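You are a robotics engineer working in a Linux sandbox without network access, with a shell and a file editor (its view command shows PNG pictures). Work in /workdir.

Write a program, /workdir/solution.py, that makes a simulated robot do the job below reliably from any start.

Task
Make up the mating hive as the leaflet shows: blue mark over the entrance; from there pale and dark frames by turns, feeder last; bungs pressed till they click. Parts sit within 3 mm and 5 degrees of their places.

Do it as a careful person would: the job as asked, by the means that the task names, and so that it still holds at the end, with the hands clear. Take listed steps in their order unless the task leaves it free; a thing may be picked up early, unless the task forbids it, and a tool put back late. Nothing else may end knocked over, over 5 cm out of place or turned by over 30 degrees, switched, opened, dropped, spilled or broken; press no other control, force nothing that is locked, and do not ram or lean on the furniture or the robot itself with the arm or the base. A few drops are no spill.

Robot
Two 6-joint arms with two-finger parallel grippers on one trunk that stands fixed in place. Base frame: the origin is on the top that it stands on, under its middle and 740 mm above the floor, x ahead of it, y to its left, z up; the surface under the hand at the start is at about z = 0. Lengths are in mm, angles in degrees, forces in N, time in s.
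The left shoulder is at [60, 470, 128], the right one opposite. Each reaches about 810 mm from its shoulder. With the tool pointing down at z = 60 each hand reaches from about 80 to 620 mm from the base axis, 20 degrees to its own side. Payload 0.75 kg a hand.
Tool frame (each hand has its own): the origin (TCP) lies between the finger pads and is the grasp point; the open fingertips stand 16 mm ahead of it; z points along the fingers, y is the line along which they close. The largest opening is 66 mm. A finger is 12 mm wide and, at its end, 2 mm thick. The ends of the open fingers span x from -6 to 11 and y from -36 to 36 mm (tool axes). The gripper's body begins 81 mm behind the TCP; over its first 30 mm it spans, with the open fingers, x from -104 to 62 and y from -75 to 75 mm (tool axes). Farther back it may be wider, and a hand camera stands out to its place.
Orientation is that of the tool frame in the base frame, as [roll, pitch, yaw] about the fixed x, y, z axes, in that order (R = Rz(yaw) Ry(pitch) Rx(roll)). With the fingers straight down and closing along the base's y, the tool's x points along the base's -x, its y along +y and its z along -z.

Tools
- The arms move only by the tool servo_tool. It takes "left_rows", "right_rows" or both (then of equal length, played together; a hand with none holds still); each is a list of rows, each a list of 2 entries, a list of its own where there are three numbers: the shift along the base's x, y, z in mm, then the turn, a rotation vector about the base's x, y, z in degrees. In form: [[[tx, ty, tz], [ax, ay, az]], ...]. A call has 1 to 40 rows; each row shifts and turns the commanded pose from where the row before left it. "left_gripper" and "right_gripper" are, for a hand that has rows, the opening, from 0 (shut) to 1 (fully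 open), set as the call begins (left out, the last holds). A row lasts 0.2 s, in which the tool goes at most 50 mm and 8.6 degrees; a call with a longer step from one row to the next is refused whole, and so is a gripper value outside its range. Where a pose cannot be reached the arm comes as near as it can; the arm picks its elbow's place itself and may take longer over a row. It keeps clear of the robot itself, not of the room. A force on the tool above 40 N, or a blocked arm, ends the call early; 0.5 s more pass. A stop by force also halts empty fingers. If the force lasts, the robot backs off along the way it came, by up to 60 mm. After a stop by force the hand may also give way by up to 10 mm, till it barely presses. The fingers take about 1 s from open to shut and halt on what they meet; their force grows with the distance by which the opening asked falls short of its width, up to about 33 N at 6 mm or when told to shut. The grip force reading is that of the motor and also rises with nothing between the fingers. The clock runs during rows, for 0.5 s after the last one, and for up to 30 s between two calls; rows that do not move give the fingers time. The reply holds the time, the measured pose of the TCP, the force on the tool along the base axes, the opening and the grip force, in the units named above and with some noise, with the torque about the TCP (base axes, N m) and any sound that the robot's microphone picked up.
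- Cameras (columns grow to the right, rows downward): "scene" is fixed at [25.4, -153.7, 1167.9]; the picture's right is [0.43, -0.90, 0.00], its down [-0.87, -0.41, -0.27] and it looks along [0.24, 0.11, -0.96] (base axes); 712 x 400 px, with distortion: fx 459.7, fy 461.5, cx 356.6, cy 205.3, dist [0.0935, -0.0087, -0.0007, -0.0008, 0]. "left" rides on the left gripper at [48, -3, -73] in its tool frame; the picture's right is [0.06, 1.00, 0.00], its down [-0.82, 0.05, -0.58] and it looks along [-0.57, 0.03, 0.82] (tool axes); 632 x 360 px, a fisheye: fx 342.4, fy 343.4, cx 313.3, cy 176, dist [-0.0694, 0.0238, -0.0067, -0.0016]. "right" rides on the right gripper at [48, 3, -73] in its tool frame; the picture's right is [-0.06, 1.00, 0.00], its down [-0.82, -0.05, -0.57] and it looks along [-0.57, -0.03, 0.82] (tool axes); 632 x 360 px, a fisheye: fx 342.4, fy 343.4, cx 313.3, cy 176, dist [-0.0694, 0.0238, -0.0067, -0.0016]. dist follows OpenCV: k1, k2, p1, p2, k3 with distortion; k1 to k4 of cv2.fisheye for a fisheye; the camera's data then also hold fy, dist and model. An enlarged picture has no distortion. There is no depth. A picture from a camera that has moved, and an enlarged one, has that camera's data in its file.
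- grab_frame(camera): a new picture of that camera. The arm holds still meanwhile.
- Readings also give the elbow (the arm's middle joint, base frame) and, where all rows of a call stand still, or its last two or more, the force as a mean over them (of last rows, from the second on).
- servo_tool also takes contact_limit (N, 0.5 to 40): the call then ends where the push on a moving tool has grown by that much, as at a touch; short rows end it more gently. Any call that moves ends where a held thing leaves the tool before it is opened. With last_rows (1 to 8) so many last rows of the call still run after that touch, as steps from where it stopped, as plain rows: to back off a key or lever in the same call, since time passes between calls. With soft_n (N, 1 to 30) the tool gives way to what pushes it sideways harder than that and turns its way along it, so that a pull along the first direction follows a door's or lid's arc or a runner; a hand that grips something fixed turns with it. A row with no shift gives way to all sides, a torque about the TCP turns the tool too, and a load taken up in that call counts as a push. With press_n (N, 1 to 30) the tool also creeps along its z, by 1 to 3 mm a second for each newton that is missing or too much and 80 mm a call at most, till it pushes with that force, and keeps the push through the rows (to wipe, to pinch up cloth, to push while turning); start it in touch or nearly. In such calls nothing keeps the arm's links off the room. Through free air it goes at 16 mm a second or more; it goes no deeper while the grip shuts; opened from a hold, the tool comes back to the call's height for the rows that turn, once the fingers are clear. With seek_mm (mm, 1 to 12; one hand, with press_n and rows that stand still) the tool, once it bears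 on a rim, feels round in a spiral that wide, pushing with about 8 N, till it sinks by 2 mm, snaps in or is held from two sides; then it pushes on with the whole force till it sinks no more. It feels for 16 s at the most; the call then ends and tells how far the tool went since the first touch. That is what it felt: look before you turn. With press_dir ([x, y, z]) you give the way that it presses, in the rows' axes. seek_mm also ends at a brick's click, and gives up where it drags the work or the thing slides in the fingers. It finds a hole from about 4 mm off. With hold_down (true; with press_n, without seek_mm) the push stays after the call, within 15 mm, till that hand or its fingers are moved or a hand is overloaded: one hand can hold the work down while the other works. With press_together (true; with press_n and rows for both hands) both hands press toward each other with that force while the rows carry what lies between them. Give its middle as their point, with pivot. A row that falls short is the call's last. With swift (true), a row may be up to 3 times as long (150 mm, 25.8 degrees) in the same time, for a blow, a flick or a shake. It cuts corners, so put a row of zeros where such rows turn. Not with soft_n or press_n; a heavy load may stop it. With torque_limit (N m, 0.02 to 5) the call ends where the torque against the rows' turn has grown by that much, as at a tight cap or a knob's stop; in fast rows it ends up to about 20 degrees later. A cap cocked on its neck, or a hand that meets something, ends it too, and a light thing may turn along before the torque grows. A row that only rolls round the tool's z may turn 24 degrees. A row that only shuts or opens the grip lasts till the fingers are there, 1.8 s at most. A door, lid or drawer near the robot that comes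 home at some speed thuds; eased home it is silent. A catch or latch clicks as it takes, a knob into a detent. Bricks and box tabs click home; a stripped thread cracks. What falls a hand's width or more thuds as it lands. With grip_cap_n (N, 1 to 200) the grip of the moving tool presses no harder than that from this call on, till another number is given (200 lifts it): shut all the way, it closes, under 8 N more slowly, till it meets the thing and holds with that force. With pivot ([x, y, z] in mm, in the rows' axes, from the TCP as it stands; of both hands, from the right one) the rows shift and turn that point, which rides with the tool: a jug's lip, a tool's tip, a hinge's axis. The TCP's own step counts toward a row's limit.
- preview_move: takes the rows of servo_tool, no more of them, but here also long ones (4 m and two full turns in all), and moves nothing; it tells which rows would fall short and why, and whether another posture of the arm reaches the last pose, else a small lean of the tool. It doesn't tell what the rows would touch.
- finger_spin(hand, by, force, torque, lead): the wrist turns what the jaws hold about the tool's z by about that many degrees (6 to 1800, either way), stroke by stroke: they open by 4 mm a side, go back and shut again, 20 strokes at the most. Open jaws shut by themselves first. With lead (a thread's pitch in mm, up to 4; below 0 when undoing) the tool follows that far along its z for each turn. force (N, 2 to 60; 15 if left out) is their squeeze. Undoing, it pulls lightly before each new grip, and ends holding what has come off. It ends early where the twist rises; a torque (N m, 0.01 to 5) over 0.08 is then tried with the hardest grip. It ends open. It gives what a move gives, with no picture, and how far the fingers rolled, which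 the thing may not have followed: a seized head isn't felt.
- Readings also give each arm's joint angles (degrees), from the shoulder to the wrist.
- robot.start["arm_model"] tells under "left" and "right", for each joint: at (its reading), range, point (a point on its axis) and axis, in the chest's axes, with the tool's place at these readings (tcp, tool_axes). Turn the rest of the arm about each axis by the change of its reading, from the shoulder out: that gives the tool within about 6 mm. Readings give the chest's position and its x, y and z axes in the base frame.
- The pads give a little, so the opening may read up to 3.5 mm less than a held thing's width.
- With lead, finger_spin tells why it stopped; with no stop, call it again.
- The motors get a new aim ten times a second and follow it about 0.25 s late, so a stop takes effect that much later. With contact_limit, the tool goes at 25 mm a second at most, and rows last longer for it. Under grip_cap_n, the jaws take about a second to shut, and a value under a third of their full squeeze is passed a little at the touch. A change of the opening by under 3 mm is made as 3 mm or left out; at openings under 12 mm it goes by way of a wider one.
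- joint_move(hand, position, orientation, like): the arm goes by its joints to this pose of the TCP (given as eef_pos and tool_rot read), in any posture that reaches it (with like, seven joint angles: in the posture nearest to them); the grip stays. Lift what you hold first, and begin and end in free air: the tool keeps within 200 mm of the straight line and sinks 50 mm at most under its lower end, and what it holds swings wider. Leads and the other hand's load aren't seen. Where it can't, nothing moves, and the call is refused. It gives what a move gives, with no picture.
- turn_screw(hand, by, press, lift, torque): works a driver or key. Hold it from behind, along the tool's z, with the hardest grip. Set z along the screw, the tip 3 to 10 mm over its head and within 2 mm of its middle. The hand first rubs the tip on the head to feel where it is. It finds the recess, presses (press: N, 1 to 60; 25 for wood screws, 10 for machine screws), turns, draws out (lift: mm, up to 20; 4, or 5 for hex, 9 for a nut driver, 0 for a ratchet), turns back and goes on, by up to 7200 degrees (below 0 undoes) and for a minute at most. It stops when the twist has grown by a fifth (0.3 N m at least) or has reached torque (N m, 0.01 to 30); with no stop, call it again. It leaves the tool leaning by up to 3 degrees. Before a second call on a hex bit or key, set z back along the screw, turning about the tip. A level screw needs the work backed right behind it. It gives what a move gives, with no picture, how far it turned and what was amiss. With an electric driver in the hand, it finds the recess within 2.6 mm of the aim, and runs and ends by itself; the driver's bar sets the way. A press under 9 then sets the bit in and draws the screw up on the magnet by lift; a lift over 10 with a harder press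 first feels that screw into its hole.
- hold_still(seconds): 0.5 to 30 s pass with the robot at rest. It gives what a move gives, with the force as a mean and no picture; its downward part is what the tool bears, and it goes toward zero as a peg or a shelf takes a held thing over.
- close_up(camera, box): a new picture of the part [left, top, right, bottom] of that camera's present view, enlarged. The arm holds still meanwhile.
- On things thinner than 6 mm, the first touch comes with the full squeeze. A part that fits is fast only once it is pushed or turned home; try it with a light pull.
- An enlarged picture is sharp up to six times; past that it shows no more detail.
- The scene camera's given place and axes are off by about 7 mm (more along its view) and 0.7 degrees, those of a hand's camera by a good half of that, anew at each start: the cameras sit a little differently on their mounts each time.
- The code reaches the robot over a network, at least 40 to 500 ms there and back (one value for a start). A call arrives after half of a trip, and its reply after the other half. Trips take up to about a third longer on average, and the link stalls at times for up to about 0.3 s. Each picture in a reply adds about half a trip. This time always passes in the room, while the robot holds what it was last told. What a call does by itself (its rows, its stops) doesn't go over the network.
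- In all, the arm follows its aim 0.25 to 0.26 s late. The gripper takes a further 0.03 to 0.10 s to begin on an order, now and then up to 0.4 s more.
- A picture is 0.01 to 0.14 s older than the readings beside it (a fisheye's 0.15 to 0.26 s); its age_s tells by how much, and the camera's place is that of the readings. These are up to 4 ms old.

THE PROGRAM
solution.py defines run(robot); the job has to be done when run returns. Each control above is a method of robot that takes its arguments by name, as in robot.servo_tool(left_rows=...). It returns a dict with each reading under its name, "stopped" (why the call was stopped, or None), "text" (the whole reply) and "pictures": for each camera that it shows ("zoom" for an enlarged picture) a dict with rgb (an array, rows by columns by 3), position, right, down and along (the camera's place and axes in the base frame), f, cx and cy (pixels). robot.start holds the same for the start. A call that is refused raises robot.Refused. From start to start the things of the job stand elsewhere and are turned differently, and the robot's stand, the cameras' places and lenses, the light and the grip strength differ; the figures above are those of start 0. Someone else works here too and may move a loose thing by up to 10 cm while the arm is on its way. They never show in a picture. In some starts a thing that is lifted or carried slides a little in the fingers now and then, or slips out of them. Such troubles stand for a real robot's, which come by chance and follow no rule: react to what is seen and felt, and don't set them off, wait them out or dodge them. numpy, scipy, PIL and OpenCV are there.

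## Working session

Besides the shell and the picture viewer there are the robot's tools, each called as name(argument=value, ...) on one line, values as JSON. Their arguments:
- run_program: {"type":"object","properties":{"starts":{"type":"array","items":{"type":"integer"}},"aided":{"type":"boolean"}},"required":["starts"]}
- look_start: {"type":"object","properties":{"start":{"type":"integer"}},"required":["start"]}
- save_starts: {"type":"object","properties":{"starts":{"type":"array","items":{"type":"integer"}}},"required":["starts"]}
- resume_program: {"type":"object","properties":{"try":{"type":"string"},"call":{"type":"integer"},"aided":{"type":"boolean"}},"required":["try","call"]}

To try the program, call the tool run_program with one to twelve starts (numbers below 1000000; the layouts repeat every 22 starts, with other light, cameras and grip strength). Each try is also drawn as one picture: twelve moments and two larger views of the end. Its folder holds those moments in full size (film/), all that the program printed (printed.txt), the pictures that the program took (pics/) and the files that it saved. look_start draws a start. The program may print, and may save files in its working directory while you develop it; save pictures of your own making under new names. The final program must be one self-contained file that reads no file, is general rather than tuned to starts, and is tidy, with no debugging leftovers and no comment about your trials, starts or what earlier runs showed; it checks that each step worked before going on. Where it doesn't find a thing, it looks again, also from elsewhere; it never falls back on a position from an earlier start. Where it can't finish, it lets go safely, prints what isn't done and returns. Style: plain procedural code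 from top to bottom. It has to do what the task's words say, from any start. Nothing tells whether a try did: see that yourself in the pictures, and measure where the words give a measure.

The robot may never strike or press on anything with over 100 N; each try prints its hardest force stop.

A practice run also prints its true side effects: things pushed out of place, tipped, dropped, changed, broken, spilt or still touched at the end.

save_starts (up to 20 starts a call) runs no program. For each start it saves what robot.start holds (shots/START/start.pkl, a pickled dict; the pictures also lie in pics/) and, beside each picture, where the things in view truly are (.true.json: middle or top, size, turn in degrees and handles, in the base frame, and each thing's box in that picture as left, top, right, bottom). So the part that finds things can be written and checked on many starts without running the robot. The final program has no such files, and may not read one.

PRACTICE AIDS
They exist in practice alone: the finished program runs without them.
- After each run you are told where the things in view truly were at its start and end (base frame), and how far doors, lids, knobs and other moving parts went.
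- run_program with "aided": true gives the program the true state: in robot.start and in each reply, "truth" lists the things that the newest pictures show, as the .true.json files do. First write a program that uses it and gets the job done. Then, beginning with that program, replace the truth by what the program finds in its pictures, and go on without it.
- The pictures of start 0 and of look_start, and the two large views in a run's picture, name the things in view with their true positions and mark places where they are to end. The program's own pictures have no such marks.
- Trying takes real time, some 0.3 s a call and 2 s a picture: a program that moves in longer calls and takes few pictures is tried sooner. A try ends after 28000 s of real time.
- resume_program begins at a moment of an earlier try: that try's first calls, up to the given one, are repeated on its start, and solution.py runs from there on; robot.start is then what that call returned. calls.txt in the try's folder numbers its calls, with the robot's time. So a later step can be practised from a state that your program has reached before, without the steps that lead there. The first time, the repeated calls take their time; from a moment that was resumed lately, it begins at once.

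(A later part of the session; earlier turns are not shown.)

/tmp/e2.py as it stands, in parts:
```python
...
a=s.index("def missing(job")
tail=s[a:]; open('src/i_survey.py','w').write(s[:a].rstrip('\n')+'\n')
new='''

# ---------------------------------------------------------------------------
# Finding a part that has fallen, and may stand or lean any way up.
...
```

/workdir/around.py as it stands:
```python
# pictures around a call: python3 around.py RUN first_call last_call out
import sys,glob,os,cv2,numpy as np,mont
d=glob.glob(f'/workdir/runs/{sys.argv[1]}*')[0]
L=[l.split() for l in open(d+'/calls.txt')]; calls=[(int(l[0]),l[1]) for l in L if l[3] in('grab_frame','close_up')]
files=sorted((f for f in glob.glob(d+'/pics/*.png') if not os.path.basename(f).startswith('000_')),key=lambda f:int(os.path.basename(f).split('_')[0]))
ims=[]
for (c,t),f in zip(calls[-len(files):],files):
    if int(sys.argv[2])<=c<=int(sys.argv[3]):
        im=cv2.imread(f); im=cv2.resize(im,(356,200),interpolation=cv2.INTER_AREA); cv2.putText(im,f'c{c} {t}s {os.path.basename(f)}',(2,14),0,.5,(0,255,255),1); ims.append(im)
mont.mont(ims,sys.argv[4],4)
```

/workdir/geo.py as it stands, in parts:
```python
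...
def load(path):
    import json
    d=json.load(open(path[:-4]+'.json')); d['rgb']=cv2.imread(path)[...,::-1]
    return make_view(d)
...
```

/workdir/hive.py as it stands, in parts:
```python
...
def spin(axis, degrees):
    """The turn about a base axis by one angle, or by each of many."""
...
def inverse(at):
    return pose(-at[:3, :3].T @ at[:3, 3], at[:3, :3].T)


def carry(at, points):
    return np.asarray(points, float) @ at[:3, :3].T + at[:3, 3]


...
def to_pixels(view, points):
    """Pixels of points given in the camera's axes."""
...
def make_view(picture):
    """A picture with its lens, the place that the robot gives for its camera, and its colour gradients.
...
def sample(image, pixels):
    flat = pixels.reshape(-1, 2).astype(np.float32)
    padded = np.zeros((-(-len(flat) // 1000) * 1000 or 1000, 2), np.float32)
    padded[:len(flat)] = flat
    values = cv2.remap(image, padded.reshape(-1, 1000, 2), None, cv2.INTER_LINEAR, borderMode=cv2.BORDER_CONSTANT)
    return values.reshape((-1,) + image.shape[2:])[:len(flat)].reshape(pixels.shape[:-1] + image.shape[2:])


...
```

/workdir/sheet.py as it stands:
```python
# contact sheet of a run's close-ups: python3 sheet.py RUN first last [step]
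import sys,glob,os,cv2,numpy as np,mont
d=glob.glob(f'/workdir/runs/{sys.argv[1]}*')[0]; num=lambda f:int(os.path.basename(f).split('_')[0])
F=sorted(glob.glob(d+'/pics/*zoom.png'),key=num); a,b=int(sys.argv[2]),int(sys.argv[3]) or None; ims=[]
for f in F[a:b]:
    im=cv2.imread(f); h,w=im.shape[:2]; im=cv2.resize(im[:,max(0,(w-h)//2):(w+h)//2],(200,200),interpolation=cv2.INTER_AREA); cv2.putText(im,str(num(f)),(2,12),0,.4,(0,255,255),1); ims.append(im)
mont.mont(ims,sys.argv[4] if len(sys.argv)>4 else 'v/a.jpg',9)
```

View /workdir/v/a1.jpg

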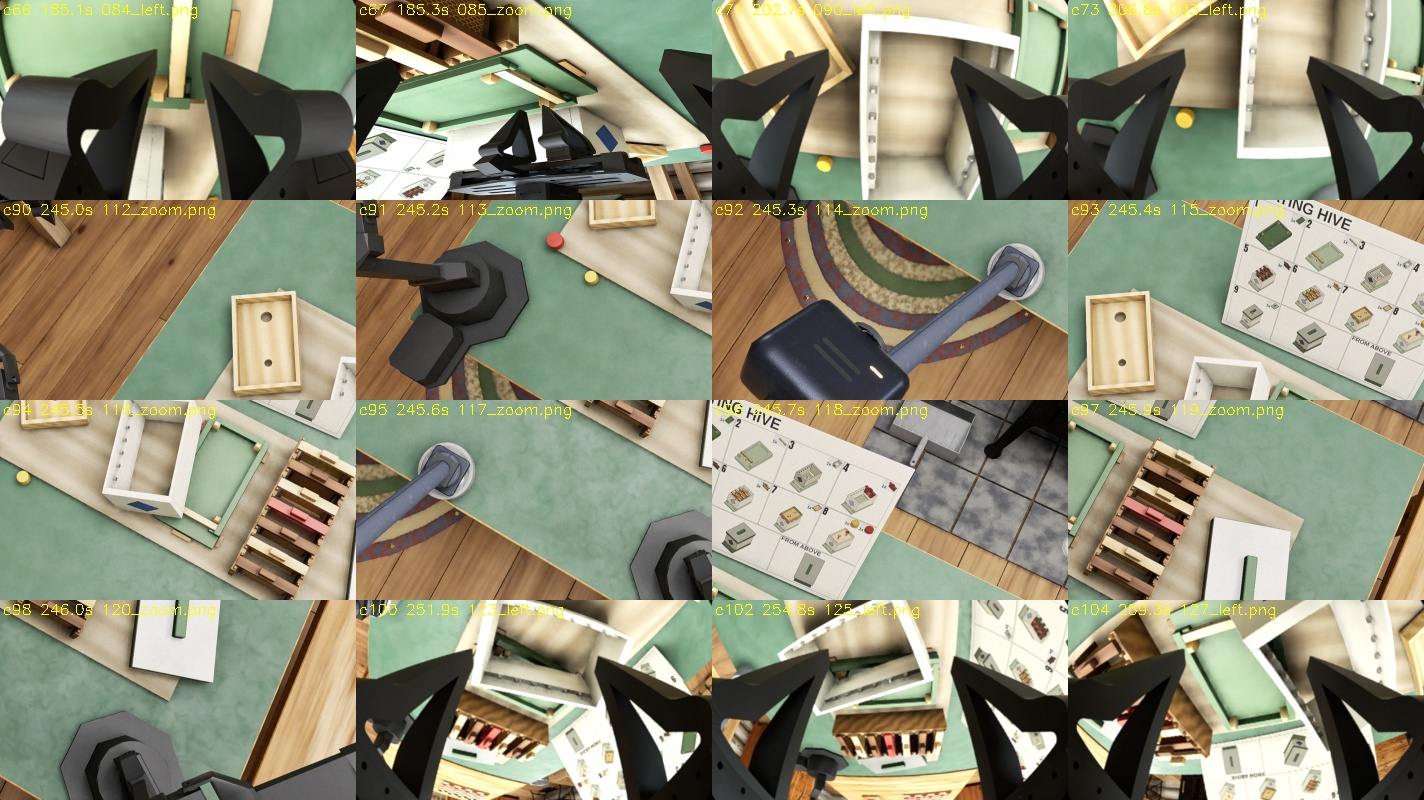

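View /workdir/v/a2.jpg

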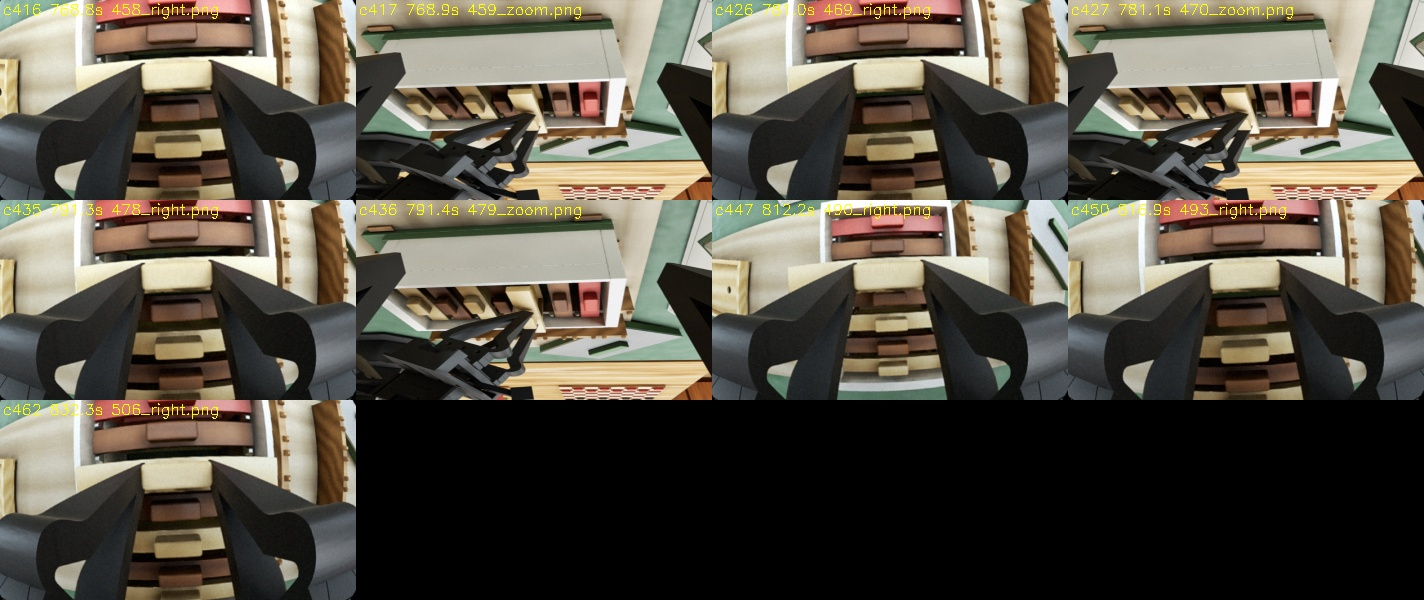

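```bash
cd /workdir; for s in 221 222 224 225; do python3 sheet.py 044_start$s -18 0 v/s$s.jpg; done; python3 -c "
import cv2,numpy as np
cv2.imwrite('v/a.jpg',np.vstack([cv2.imread(f'v/s{k}.jpg') for k in (221,222,224,225)]))"; python3 around.py 044_start222 360 414 v/a1.jpg;  python3 around.py 044_start222 460 520 v/a2.jpg
```

```text
(no output)
```

View /workdir/v/a.jpg

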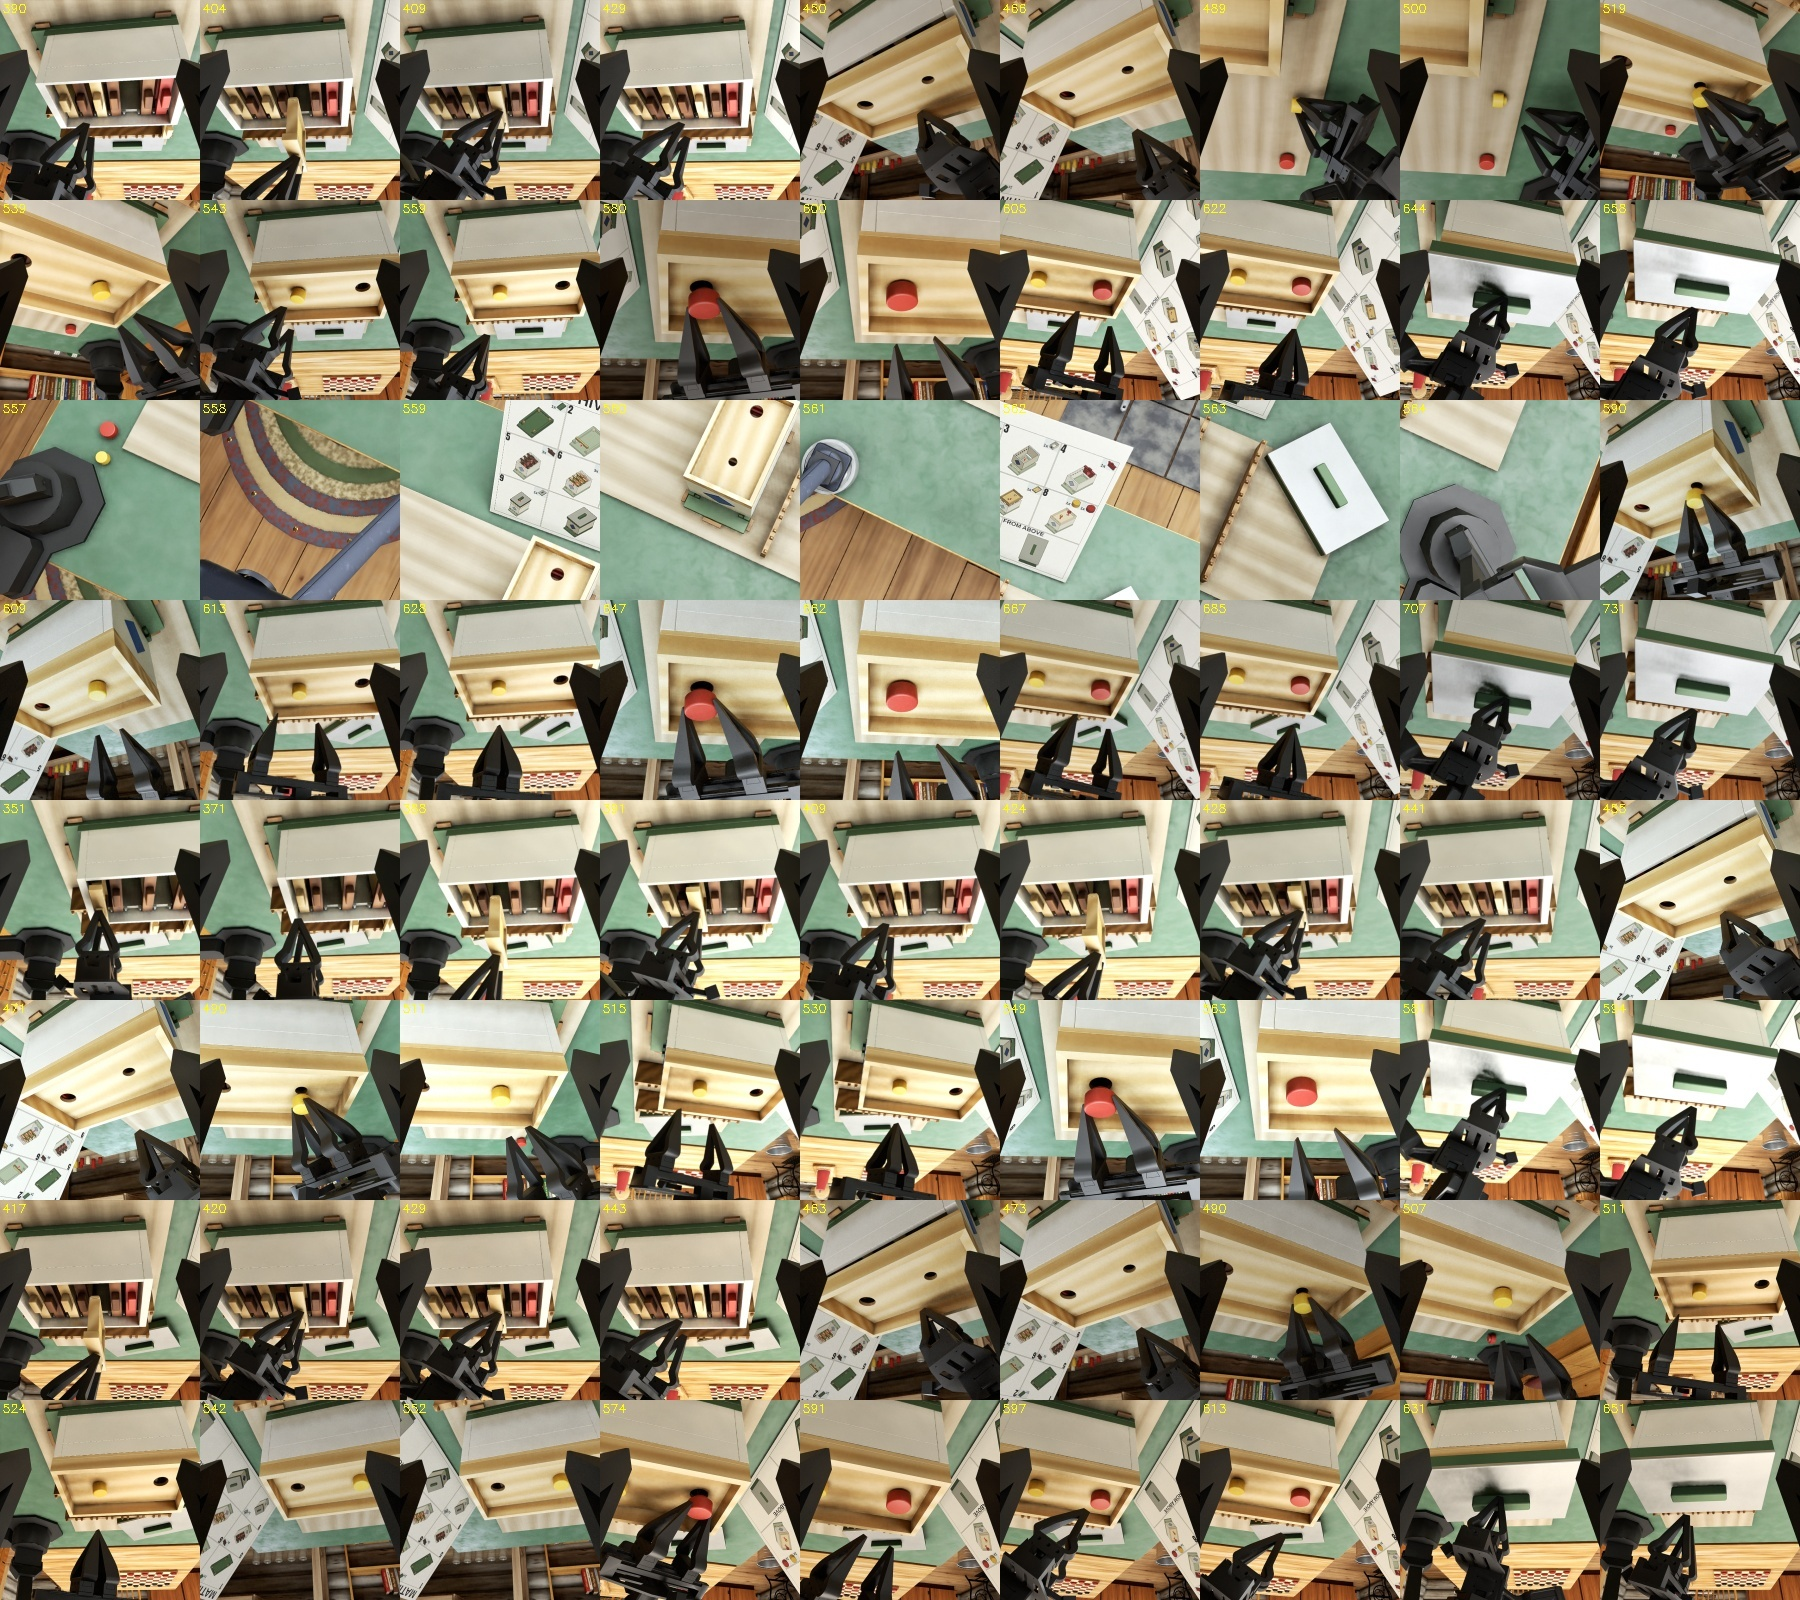

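View /workdir/v/a2.jpg

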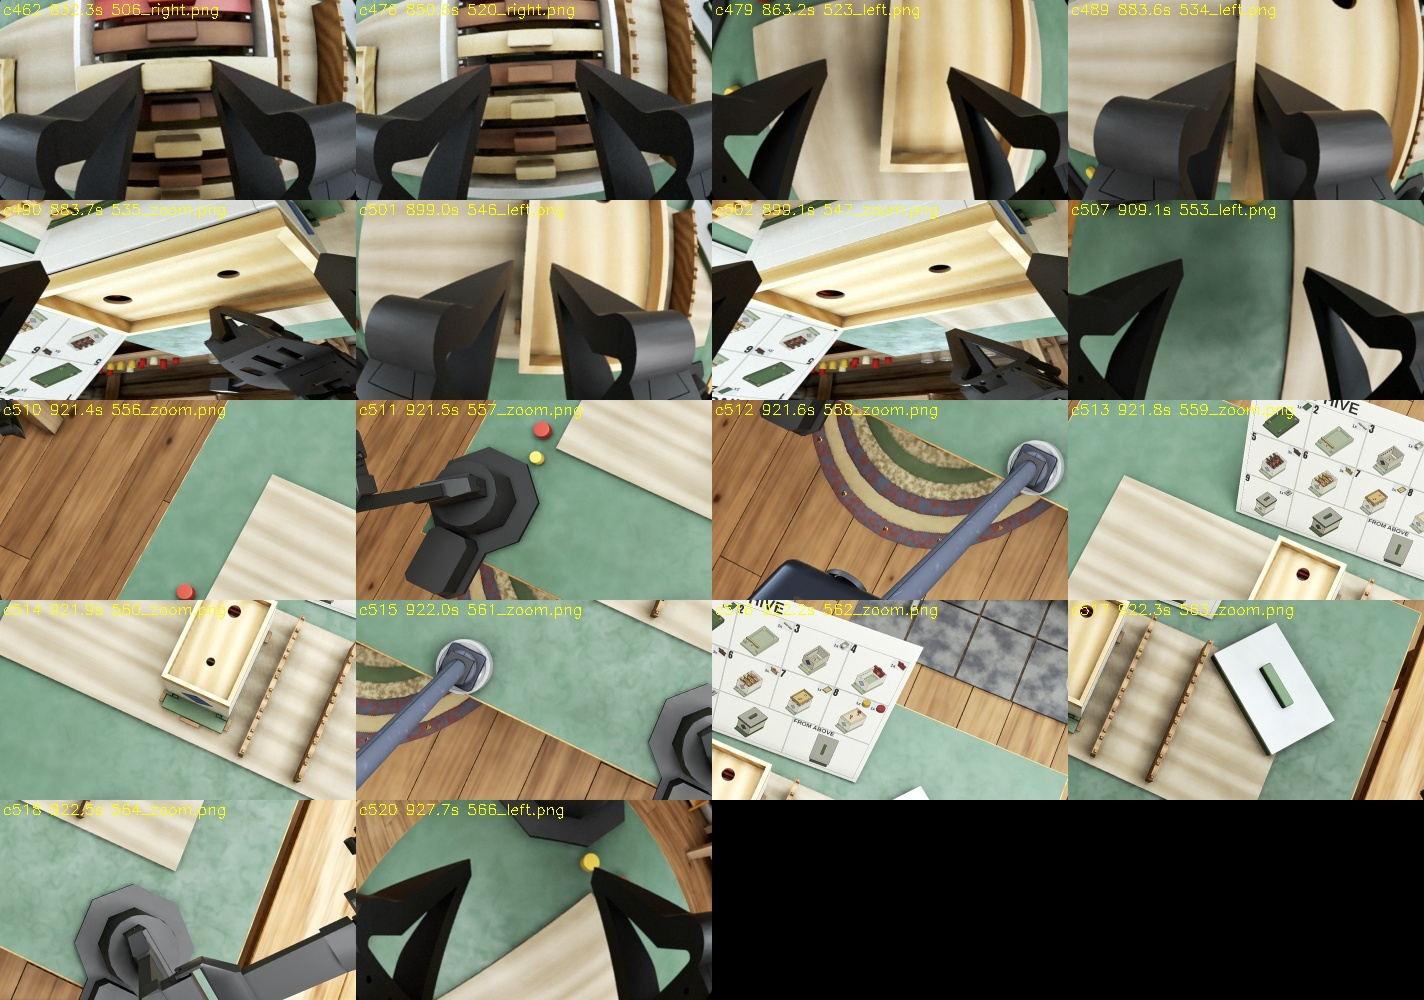

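run_program(starts=[226,227,234,237])

```text
start 226: the program ran to its end; ended at 1073 s after 562 calls; force stops 0; side effects: none; picture: runs/045_start226/film.png
truly, at the start (base frame, mm): entrance block middle [250.0, 125.0, 16.0], turned -90.0 degrees; hive body middle [405.0, 125.0, 59.0], turned -90.0 degrees; pale wax frame middle [417.0, -225.0, 56.0], turned -90.0 degrees; dark comb frame middle [249.0, -225.0, 56.0], turned -90.0 degrees; pale wax frame middle [291.0, -225.0, 56.0], turned -90.0 degrees; dark comb frame middle [333.0, -225.0, 56.0], turned -90.0 degrees; pale wax frame middle [501.0, -225.0, 56.0], turned -90.0 degrees; dark comb frame middle [459.0, -225.0, 56.0], turned -90.0 degrees; frame feeder middle [375.0, -225.0, 56.0], turned -90.0 degrees; hive inner cover middle [425.0, 327.0, 23.0], turned 175.0 degrees; hive roof middle [405.0, -405.0, 32.0], turned -90.0 degrees; feed bung middle [300.0, 282.0, 20.0], turned 159.0 degrees; queen cell bung middle [169.0, 250.0, 11.0], turned -116.0 degrees; hive floor middle [374.0, -50.0, 28.0], turned -90.0 degrees; hive work board middle [375.0, -50.0, 40.0], turned -90.0 degrees; hive leaflet middle [669.0, -91.0, 133.0], turned -94.0 degrees
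truly, at the end (base frame, mm): entrance block middle [294.0, -50.0, 28.0], turned 90.0 degrees; hive body middle [392.0, -51.0, 86.0], turned -90.0 degrees; hive inner cover middle [392.0, -51.0, 147.0], turned -90.0 degrees; hive roof middle [391.0, -51.0, 167.0], turned 90.0 degrees; feed bung middle [454.0, -52.0, 148.0], turned -147.0 degrees

start 227: the program ran to its end; ended at 1026 s after 568 calls; force stops 0; side effects: none; picture: runs/045_start227/film.png
truly, at the start (base frame, mm): entrance block middle [218.0, 217.0, 16.0], turned 64.0 degrees; hive body middle [439.0, 213.0, 59.0], turned 94.0 degrees; pale wax frame middle [417.0, -175.0, 56.0], turned -90.0 degrees; dark comb frame middle [249.0, -175.0, 56.0], turned -90.0 degrees; pale wax frame middle [291.0, -175.0, 56.0], turned -90.0 degrees; dark comb frame middle [333.0, -175.0, 56.0], turned -90.0 degrees; pale wax frame middle [501.0, -175.0, 56.0], turned -90.0 degrees; dark comb frame middle [459.0, -175.0, 56.0], turned -90.0 degrees; frame feeder middle [375.0, -175.0, 56.0], turned -90.0 degrees; hive inner cover middle [417.0, 401.0, 27.0], turned -115.0 degrees; hive roof middle [372.0, -391.0, 32.0], turned -43.0 degrees; feed bung middle [257.0, 437.0, 20.0], turned -84.0 degrees; queen cell bung middle [179.0, 393.0, 11.0], turned 90.0 degrees; hive leaflet middle [668.0, 72.0, 133.0], turned -89.0 degrees; hive floor middle [374.0, 0.0, 28.0], turned -90.0 degrees; hive work board middle [375.0, 0.0, 40.0], turned -90.0 degrees
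truly, at the end (base frame, mm): entrance block middle [294.0, 0.0, 28.0], turned 90.0 degrees; hive body middle [390.0, -1.0, 86.0], turned -90.0 degrees; hive inner cover middle [390.0, -1.0, 147.0], turned -90.0 degrees; hive roof middle [391.0, -1.0, 167.0], turned 89.0 degrees; feed bung middle [452.0, -1.0, 147.0], turned 19.0 degrees; queen cell bung middle [350.0, -1.0, 148.0], turned -136.0 degrees

start 234: the program ran to its end; ended at 1046 s after 542 calls; force stops 0; side effects: none; picture: runs/045_start234/film.png
truly, at the start (base frame, mm): entrance block middle [231.0, 144.0, 16.0], turned 73.0 degrees; hive body middle [405.0, 125.0, 59.0], turned -90.0 degrees; pale wax frame middle [417.0, -225.0, 56.0], turned -90.0 degrees; dark comb frame middle [249.0, -225.0, 56.0], turned -90.0 degrees; pale wax frame middle [291.0, -225.0, 56.0], turned -90.0 degrees; dark comb frame middle [333.0, -225.0, 56.0], turned -90.0 degrees; pale wax frame middle [501.0, -225.0, 56.0], turned -90.0 degrees; dark comb frame middle [459.0, -225.0, 56.0], turned -90.0 degrees; frame feeder middle [375.0, -225.0, 56.0], turned -90.0 degrees; hive inner cover middle [470.0, 311.0, 27.0], turned 5.0 degrees; hive roof middle [405.0, -405.0, 32.0], turned -90.0 degrees; feed bung middle [203.0, 394.0, 12.0], turned 110.0 degrees; queen cell bung middle [153.0, 286.0, 11.0], turned 47.0 degrees; hive floor middle [374.0, -50.0, 28.0], turned -90.0 degrees; hive work board middle [375.0, -50.0, 40.0], turned -90.0 degrees; hive leaflet middle [663.0, -89.0, 133.0], turned -93.0 degrees
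truly, at the end (base frame, mm): entrance block middle [294.0, -51.0, 28.0], turned -90.0 degrees; hive body middle [390.0, -51.0, 86.0], turned -90.0 degrees; hive inner cover middle [391.0, -51.0, 147.0], turned -90.0 degrees; hive roof middle [392.0, -52.0, 167.0], turned 89.0 degrees; feed bung middle [453.0, -52.0, 148.0], turned -100.0 degrees

start 237: the program ran to its end; ended at 1056 s after 541 calls; force stops 0; side effects: none; picture: runs/045_start237/film.png
truly, at the start (base frame, mm): entrance block middle [246.0, 158.0, 16.0], turned 134.0 degrees; hive body middle [405.0, 125.0, 59.0], turned -90.0 degrees; pale wax frame middle [417.0, -225.0, 56.0], turned -90.0 degrees; dark comb frame middle [249.0, -225.0, 56.0], turned -90.0 degrees; pale wax frame middle [291.0, -225.0, 56.0], turned -90.0 degrees; dark comb frame middle [333.0, -225.0, 56.0], turned -90.0 degrees; pale wax frame middle [501.0, -225.0, 56.0], turned -90.0 degrees; dark comb frame middle [459.0, -225.0, 56.0], turned -90.0 degrees; frame feeder middle [375.0, -225.0, 56.0], turned -90.0 degrees; hive inner cover middle [478.0, 332.0, 23.0], turned 154.0 degrees; hive roof middle [409.0, -427.0, 32.0], turned -76.0 degrees; feed bung middle [174.0, 316.0, 11.0], turned 114.0 degrees; queen cell bung middle [154.0, 256.0, 11.0], turned -84.0 degrees; hive floor middle [374.0, -50.0, 28.0], turned -90.0 degrees; hive work board middle [375.0, -50.0, 40.0], turned -90.0 degrees; hive leaflet middle [661.0, -55.0, 133.0], turned -93.0 degrees
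truly, at the end (base frame, mm): entrance block middle [294.0, -49.0, 28.0], turned 90.0 degrees; hive body middle [391.0, -50.0, 86.0], turned -90.0 degrees; hive inner cover middle [391.0, -50.0, 147.0], turned -90.0 degrees; hive roof middle [391.0, -49.0, 167.0], turned 90.0 degrees; feed bung middle [453.0, -50.0, 147.0], turned 3.0 degrees
```

```bash
cd /workdir; for d in runs/045*; do echo $d $(cat $d/printed.txt) $(grep -c hold_still $d/calls.txt); done; ls runs/045_start226/film; python3 -c "
import cv2,glob
for f in sorted(glob.glob('runs/045_start226/film/*png'))[::4]: print(f,cv2.imread(f).shape)"; ls runs/045_start226/pics | head -8; cat runs/045_start226/pics/000_scene.json; for s in 226 227 234 237; do python3 sheet.py 045_start$s -18 0 v/s$s.jpg; done; python3 -c "
import cv2,numpy as np
cv2.imwrite('v/a.jpg',np.vstack([cv2.imread(f'v/s{k}.jpg') for k in (226,227,234,237)]))"
```

```text
runs/045_start226 1
runs/045_start227 0
runs/045_start234 0
runs/045_start237 0
00_0s.png
01_53s.png
02_94s.png
03_137s.png
04_195s.png
05_250s.png
06_355s.png
07_441s.png
08_544s.png
09_671s.png
10_927s.png
11_1073s.png
runs/045_start226/film/00_0s.png (400, 640, 3)
runs/045_start226/film/04_195s.png (400, 640, 3)
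runs/045_start226/film/08_544s.png (400, 640, 3)
000_left.json
000_left.png
000_right.json
000_right.png
000_scene.json
000_scene.png
009_zoom.json
009_zoom.png
{"position": [40.6, -287.8, 1083.9], "right": [0.733, -0.6803, 0.0], "down": [-0.6436, -0.6935, -0.3238], "along": [0.2203, 0.2373, -0.9461], "f": 506.8, "cx": 356.6, "cy": 205.3, "fy": 508.8, "dist": [0.0935, -0.0087, -0.0007, -0.0008, 0], "model": "radial", "age_s": 0.056}
```

View /workdir/v/a.jpg

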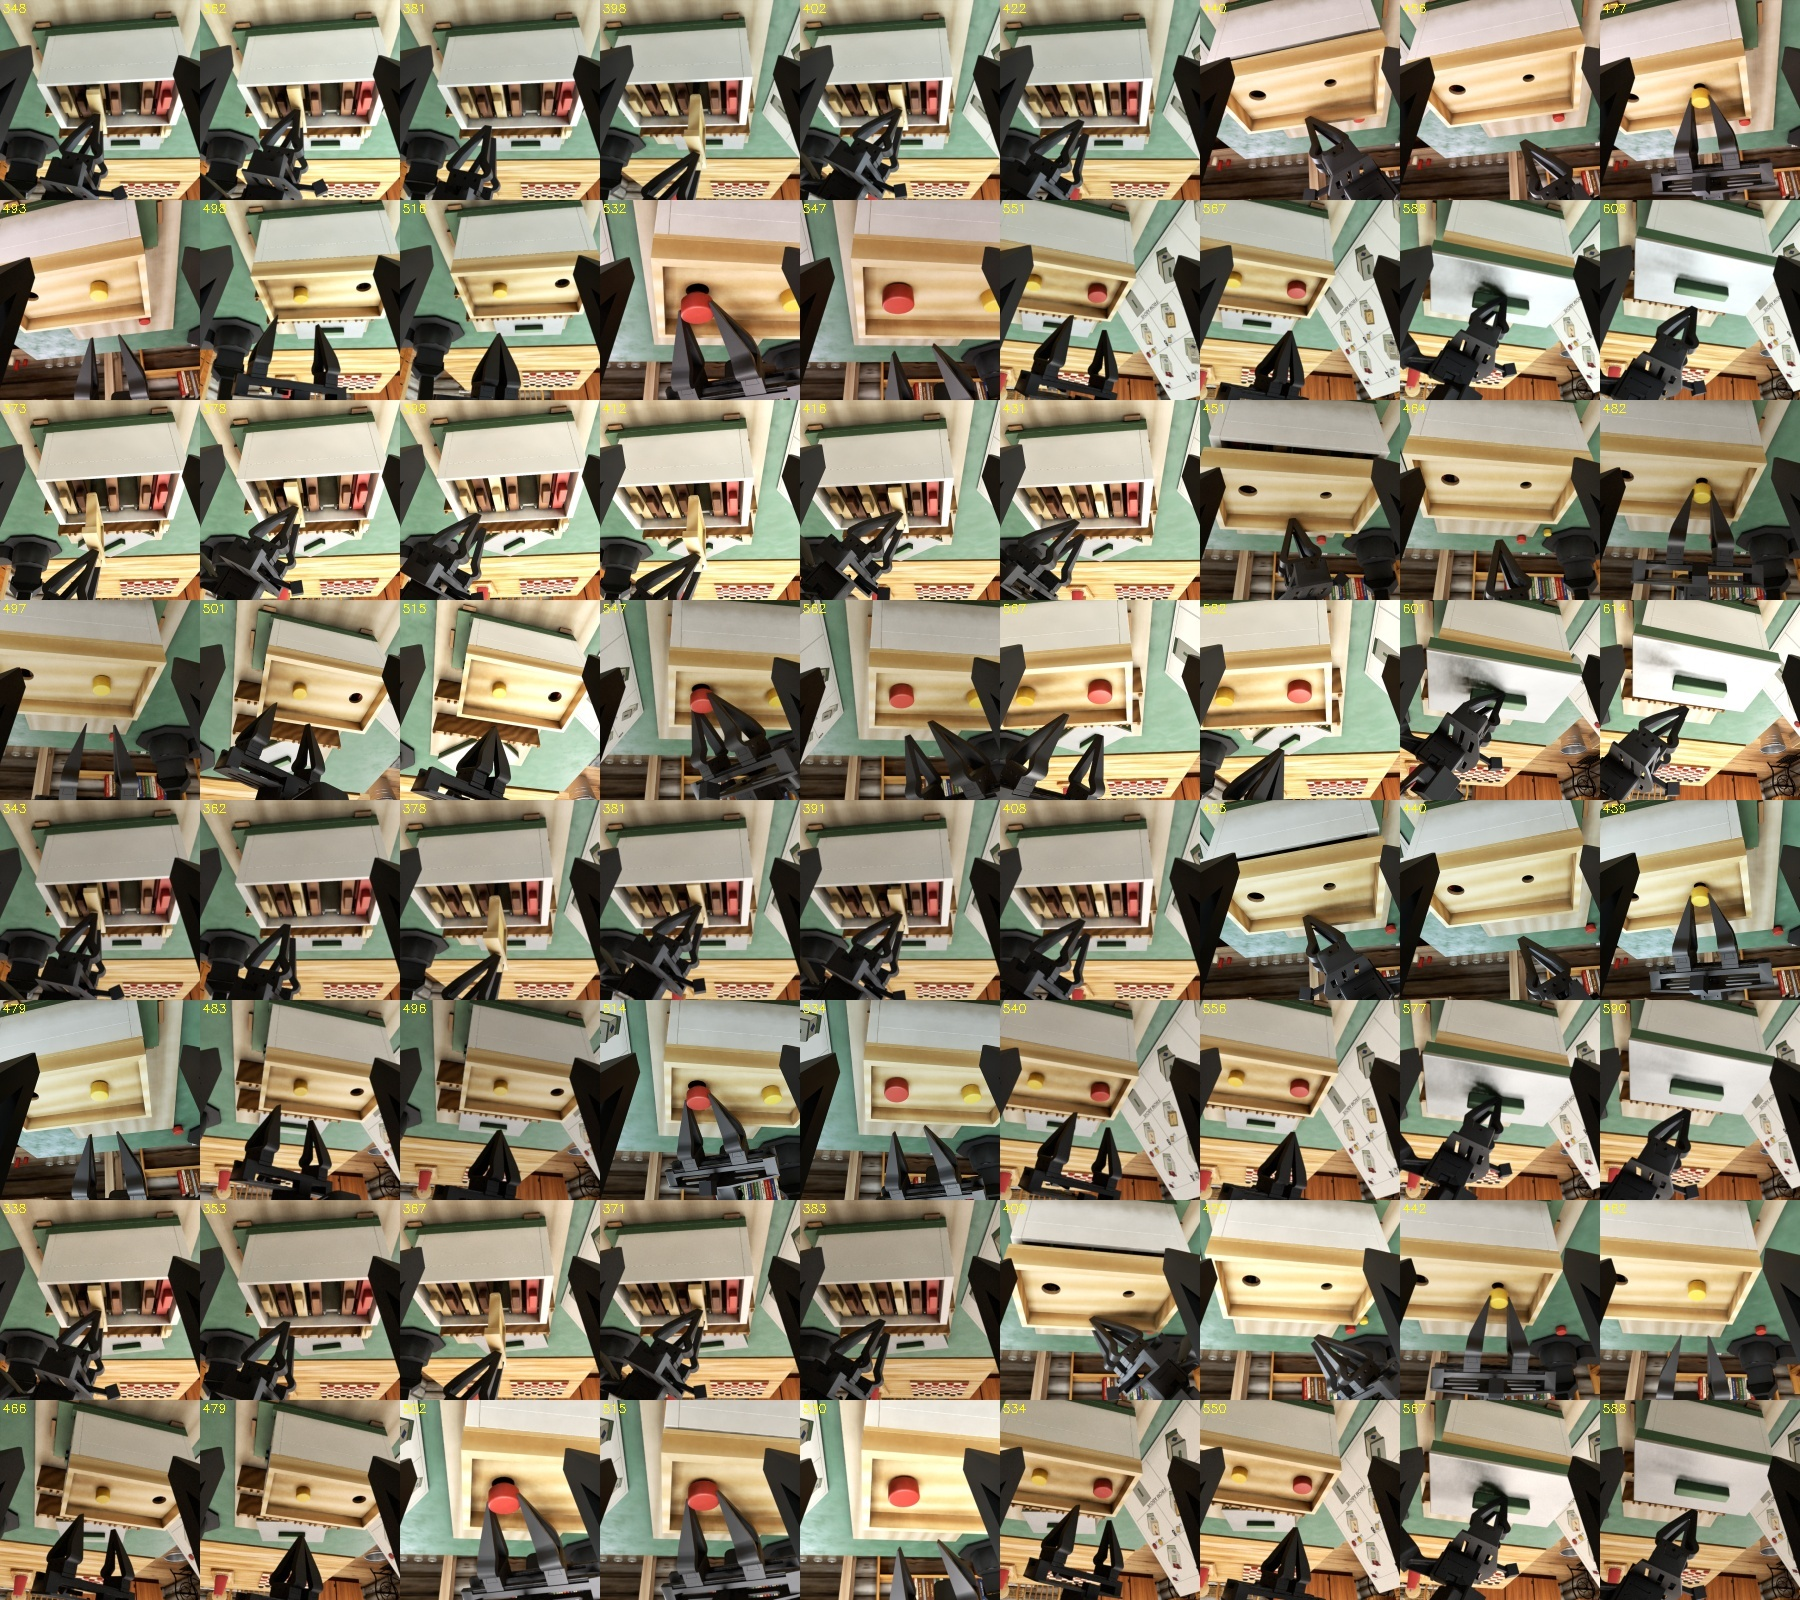

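```bash
cd /workdir; cat > slide.py <<'E'
# how far the board and the floor moved between the first and each later film picture: python3 slide.py RUN bx by
import sys,glob,json,cv2,numpy as np
from hive import *
d=glob.glob(f'runs/{sys.argv[1]}*')[0]; bx,by=map(float,sys.argv[2:4]); F=sorted(glob.glob(d+'/film/*.png'))
cam=json.load(open(d+'/pics/000_scene.json')); s0=cv2.imread(d+'/pics/000_scene.png'); f0=cv2.imread(F[0])
view=make_view(dict(cam,rgb=s0[...,::-1]))
sift=cv2.SIFT_create(); k0,d0=sift.detectAndCompute(s0,None); k1,d1=sift.detectAndCompute(f0,None)
m=[a for a,b in cv2.BFMatcher().knnMatch(d0,d1,2) if a.distance<.75*b.distance]
H,_=cv2.findHomography(np.float32([k0[a.queryIdx].pt for a in m]),np.float32([k1[a.trainIdx].pt for a in m]),cv2.RANSAC,2)
px=lambda P:cv2.perspectiveTransform(to_pixels(view,carry(inverse(view['given']),P))[None],H)[0]
g=lambda f:cv2.GaussianBlur(cv2.imread(f).astype(np.float32),(0,0),.8)
def measure(P,a,b,turn=True):
    def res(t):
        Q=(P-(bx,by,0))@spin('z',t[2]*turn).T+(bx+t[0],by+t[1],0); return (sample(b,px(Q))*(1+t[3]/100)-sample(a,px(P))).ravel()
    t=np.zeros(4)
    for _ in range(12):
        r=res(t); J=np.stack([(res(t+e)-res(t-e))/2/e.sum() for e in np.diag([.7,.7,.15,1])],1); w=1/(1+(r/8)**2)
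        t-=np.linalg.solve((J.T*w)@J+1e-3*np.eye(4),J.T@(w*r))
    return t[:3].round(2)
edge=[(bx-160+u,by+y,5) for u in np.arange(-10,10,2.) for y in np.arange(-330,220,5.)]
rack=[(bx+x,by-175+y,73) for x in np.arange(-165,-138,2.) for y in np.arange(-70,70,2.)]
floor=[(bx+x,by+y,21) for x in np.arange(-128,-108,1.5) for y in np.arange(-74,74,1.5)]
a=g(F[0])
for f in F[-1:] if len(sys.argv)<5 else F[1:]: print(sys.argv[1],f.split('/')[-1],'board',measure(np.array(edge+rack),a,g(f)),'floor',measure(np.array(floor),a,g(f),False))
E
python3 slide.py 045_start226 375 -50 all; for s in 044_start221 044_start222 044_start224 044_start225 045_start234 045_start237; do python3 slide.py $s 375 -50; done; python3 slide.py 045_start227 375 0; grep -n hold_still runs/045_start226/calls.txt; c=$(grep hold_still runs/045_start226/calls.txt | cut -d' ' -f1); python3 around.py 045_start226 $((c-25)) $((c+30)) v/a1.jpg; grep -h "DONE" runs/043*/log.txt | cut -d']' -f2- | sort | head -60
```

```text
045_start226 01_53s.png board [ 0.78  0.1  -0.13] floor [0.48 0.4  0.  ]
045_start226 02_94s.png board [ 0.16  0.56 -0.18] floor [0.35 1.05 0.  ]
045_start226 03_137s.png board [0.39 0.33 0.01] floor [0.46 0.08 0.  ]
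045_start226 04_195s.png board [ 0.6  -2.61 -0.97] floor [ 0.22 -1.42  0.  ]
045_start226 05_250s.png board [ 0.6   0.77 -0.14] floor [2.69 1.56 0.  ]
045_start226 06_355s.png board [-0.23  2.64  0.07] floor [ 3.65 -3.61  0.  ]
045_start226 07_441s.png board [ 0.11 -2.92 -0.06] floor [ 3.7  -1.31  0.  ]
045_start226 08_544s.png board [0.98 4.13 0.08] floor [ 3.8  -2.65  0.  ]
045_start226 09_671s.png board [ 0.62 -0.38 -0.1 ] floor [ 3.82 -2.36  0.  ]
045_start226 10_927s.png board [ 0.9   1.03 -0.22] floor [ 3.97 -1.95  0.  ]
045_start226 11_1073s.png board [ 0.6   0.81 -0.2 ] floor [ 2.18 -0.37  0.  ]
044_start221 11_1116s.png board [ 1.84 -3.95 -1.44] floor [-0.93  5.63  0.  ]
044_start222 11_1245s.png board [-0.73  0.99 -0.57] floor [-2.96  5.12  0.  ]
044_start224 11_1097s.png board [ 0.03 -1.7  -0.35] floor [1.02 2.42 0.  ]
044_start225 11_1224s.png board [ 0.63  2.89 -0.06] floor [0.99 3.03 0.  ]
045_start234 11_1046s.png board [ 0.42  0.27 -0.4 ] floor [ 0.1  -2.11  0.  ]
045_start237 11_1056s.png board [ 0.01 -0.86  0.1 ] floor [2.59 9.41 0.  ]
045_start227 11_1026s.png board [-2.97  1.72  0.75] floor [-6.01  1.64  0.  ]
42:42 164.0 s hold_still
 DONE body 1 [ 0.4 -0.1 -0.2] [0.  0.  0.1]
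 DONE body 1 [ 0.4 -0.2 -0.1] [0.  0.1 0. ]
 DONE body 1 [ 0.5 -0.4 -0.1] [ 0.   0.  -0.2]
 DONE body 1 [ 0.7 -0.4 -0. ] [ 0.1 -0.1 -0. ]
 DONE dark frame 1 1 [ 0.2 -0.2 -0.1] [ 0.   0.1 -0.2]
 DONE dark frame 1 1 [ 0.3 -0.3  0.1] [ 0.  -0.  -0.1]
 DONE dark frame 1 1 [ 0.4  0.8 -0.3] [ 0.   0.2 -0.1]
 DONE dark frame 1 1 [-0.1  0.5 -0. ] [-0.   0.2 -0.1]
 DONE dark frame 2 1 [ 0.5 -0.4  0.1] [ 0.   0.2 -0.2]
 DONE dark frame 2 1 [ 0.6  0.3 -0.3] [ 0.  -0.1 -0.1]
 DONE dark frame 2 1 [-0.3  0.4 -0.2] [ 0.1  0.1 -0.3]
 DONE dark frame 2 1 [-0.3 -0.4  0. ] [-0.   0.  -0.4]
 DONE dark frame 3 1 [ 0.6  0.6 -0.1] [-0.   0.   0.1]
 DONE dark frame 3 1 [ 0.8  1.  -0.2] [ 0.1 -0.1  0. ]
 DONE dark frame 3 2 [-0.1  0.2 -0. ] [ 0.  -0.1 -0.3]
 DONE dark frame 3 2 [-0.4 -0.  -0. ] [0.  0.  0.1]
 DONE entrance block 1 [ 0.1 -0.2  0. ] [-0.  -0.  -0.1]
 DONE entrance block 1 [-0.8  0.2  0. ] [-0.  -0.1  0.1]
 DONE entrance block 2 [-0.7  0.2 -0.1] [-0.  -0.  -0.3]
 DONE entrance block 3 [ 0.3 -0.5 -0.1] [ 0.  -0.  -0.1]
 DONE feeder 1 [ 0.1 -0.2 -0.1] [ 0.1 -0.2 -0.4]
 DONE feeder 1 [-0.   0.1 -0.2] [ 0.  -0.1  0.3]
 DONE feeder 1 [-0.1 -0.3 -0.2] [ 0.1 -0.1  0.3]
 DONE feeder 2 [-0.6  0.3 -0.3] [ 0.  -0.1  0. ]
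 DONE inner cover 1 [-0.2 -0.   0.3] [0.1 0.2 0. ]
 DONE inner cover 1 [-0.5  0.7  0.2] [ 0.  -0.1 -0.4]
 DONE inner cover 1 [-0.5 -0.   0.5] [ 0.   0.1 -0.1]
 DONE inner cover 1 [0.3 0.8 0.1] [0. 0. 0.]
 DONE pale frame 1 1 [ 0.6  0.3 -0.2] [-0.   0.1 -0.1]
 DONE pale frame 1 1 [-0.3  0.  -0.2] [-0.   0.   0.3]
 DONE pale frame 1 1 [-0.7 -0.3 -0.2] [ 0.  -0.1  0.2]
 DONE pale frame 1 2 [-0.4 -0.3 -0.2] [0.  0.1 0.2]
 DONE pale frame 2 1 [-0.1  0.1 -0.1] [ 0.  -0.  -0.3]
 DONE pale frame 2 1 [-0.1  0.4 -0.3] [-0.   0.1  0.1]
 DONE pale frame 2 1 [-0.5  0.5 -0.2] [-0.   0.   0.1]
 DONE pale frame 2 1 [-0.7 -0.6 -0.3] [ 0.  -0.  -0.1]
 DONE pale frame 3 1 [ 0.2 -0.3 -0.2] [-0.  -0.2  0.3]
 DONE pale frame 3 1 [ 0.3  0.5 -0.1] [-0.  -0.   0.1]
 DONE pale frame 3 1 [-0.1 -0.1 -0.4] [-0.  -0.1  0.5]
 DONE pale frame 3 1 [-0.3 -0.3 -0.2] [ 0.  -0.2 -0.1]
 DONE red bung 12 [-0.3 -0.2 -0.2] [ 0.6  1.5 -0.1]
 DONE red bung 2 [-0.2  0.2  0.2] [-0.3 -0.9 -0.5]
 DONE red bung 2 [-0.3 -0.   0.1] [1.1 0.7 0.3]
 DONE red bung 3 [-0.5 -0.2 -0.3] [ 0.2  2.2 -0. ]
 DONE roof 1 [-0.2 -1.3  0.4] [-0.5  0.  -0.1]
 DONE roof 1 [-0.7 -0.4  0.7] [-0.2  0.3 -0.1]
 DONE roof 1 [-1.4 -0.1  0.7] [-0.3  0.3  0.3]
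 DONE roof 1 [0.4 0.  0.5] [-0.4 -0.  -0. ]
 DONE yellow bung 2 [-0.1 -0.3 -0.6] [0.4 1.6 0.2]
 DONE yellow bung 2 [-0.2 -0.1 -0.6] [ 0.6  0.5 -0.2]
 DONE yellow bung 5 [-0.2  0.  -0.5] [1.3 0.7 0.9]
 DONE yellow bung 5 [-0.3 -0.1 -0. ] [-0.3  1.4  0. ]
```

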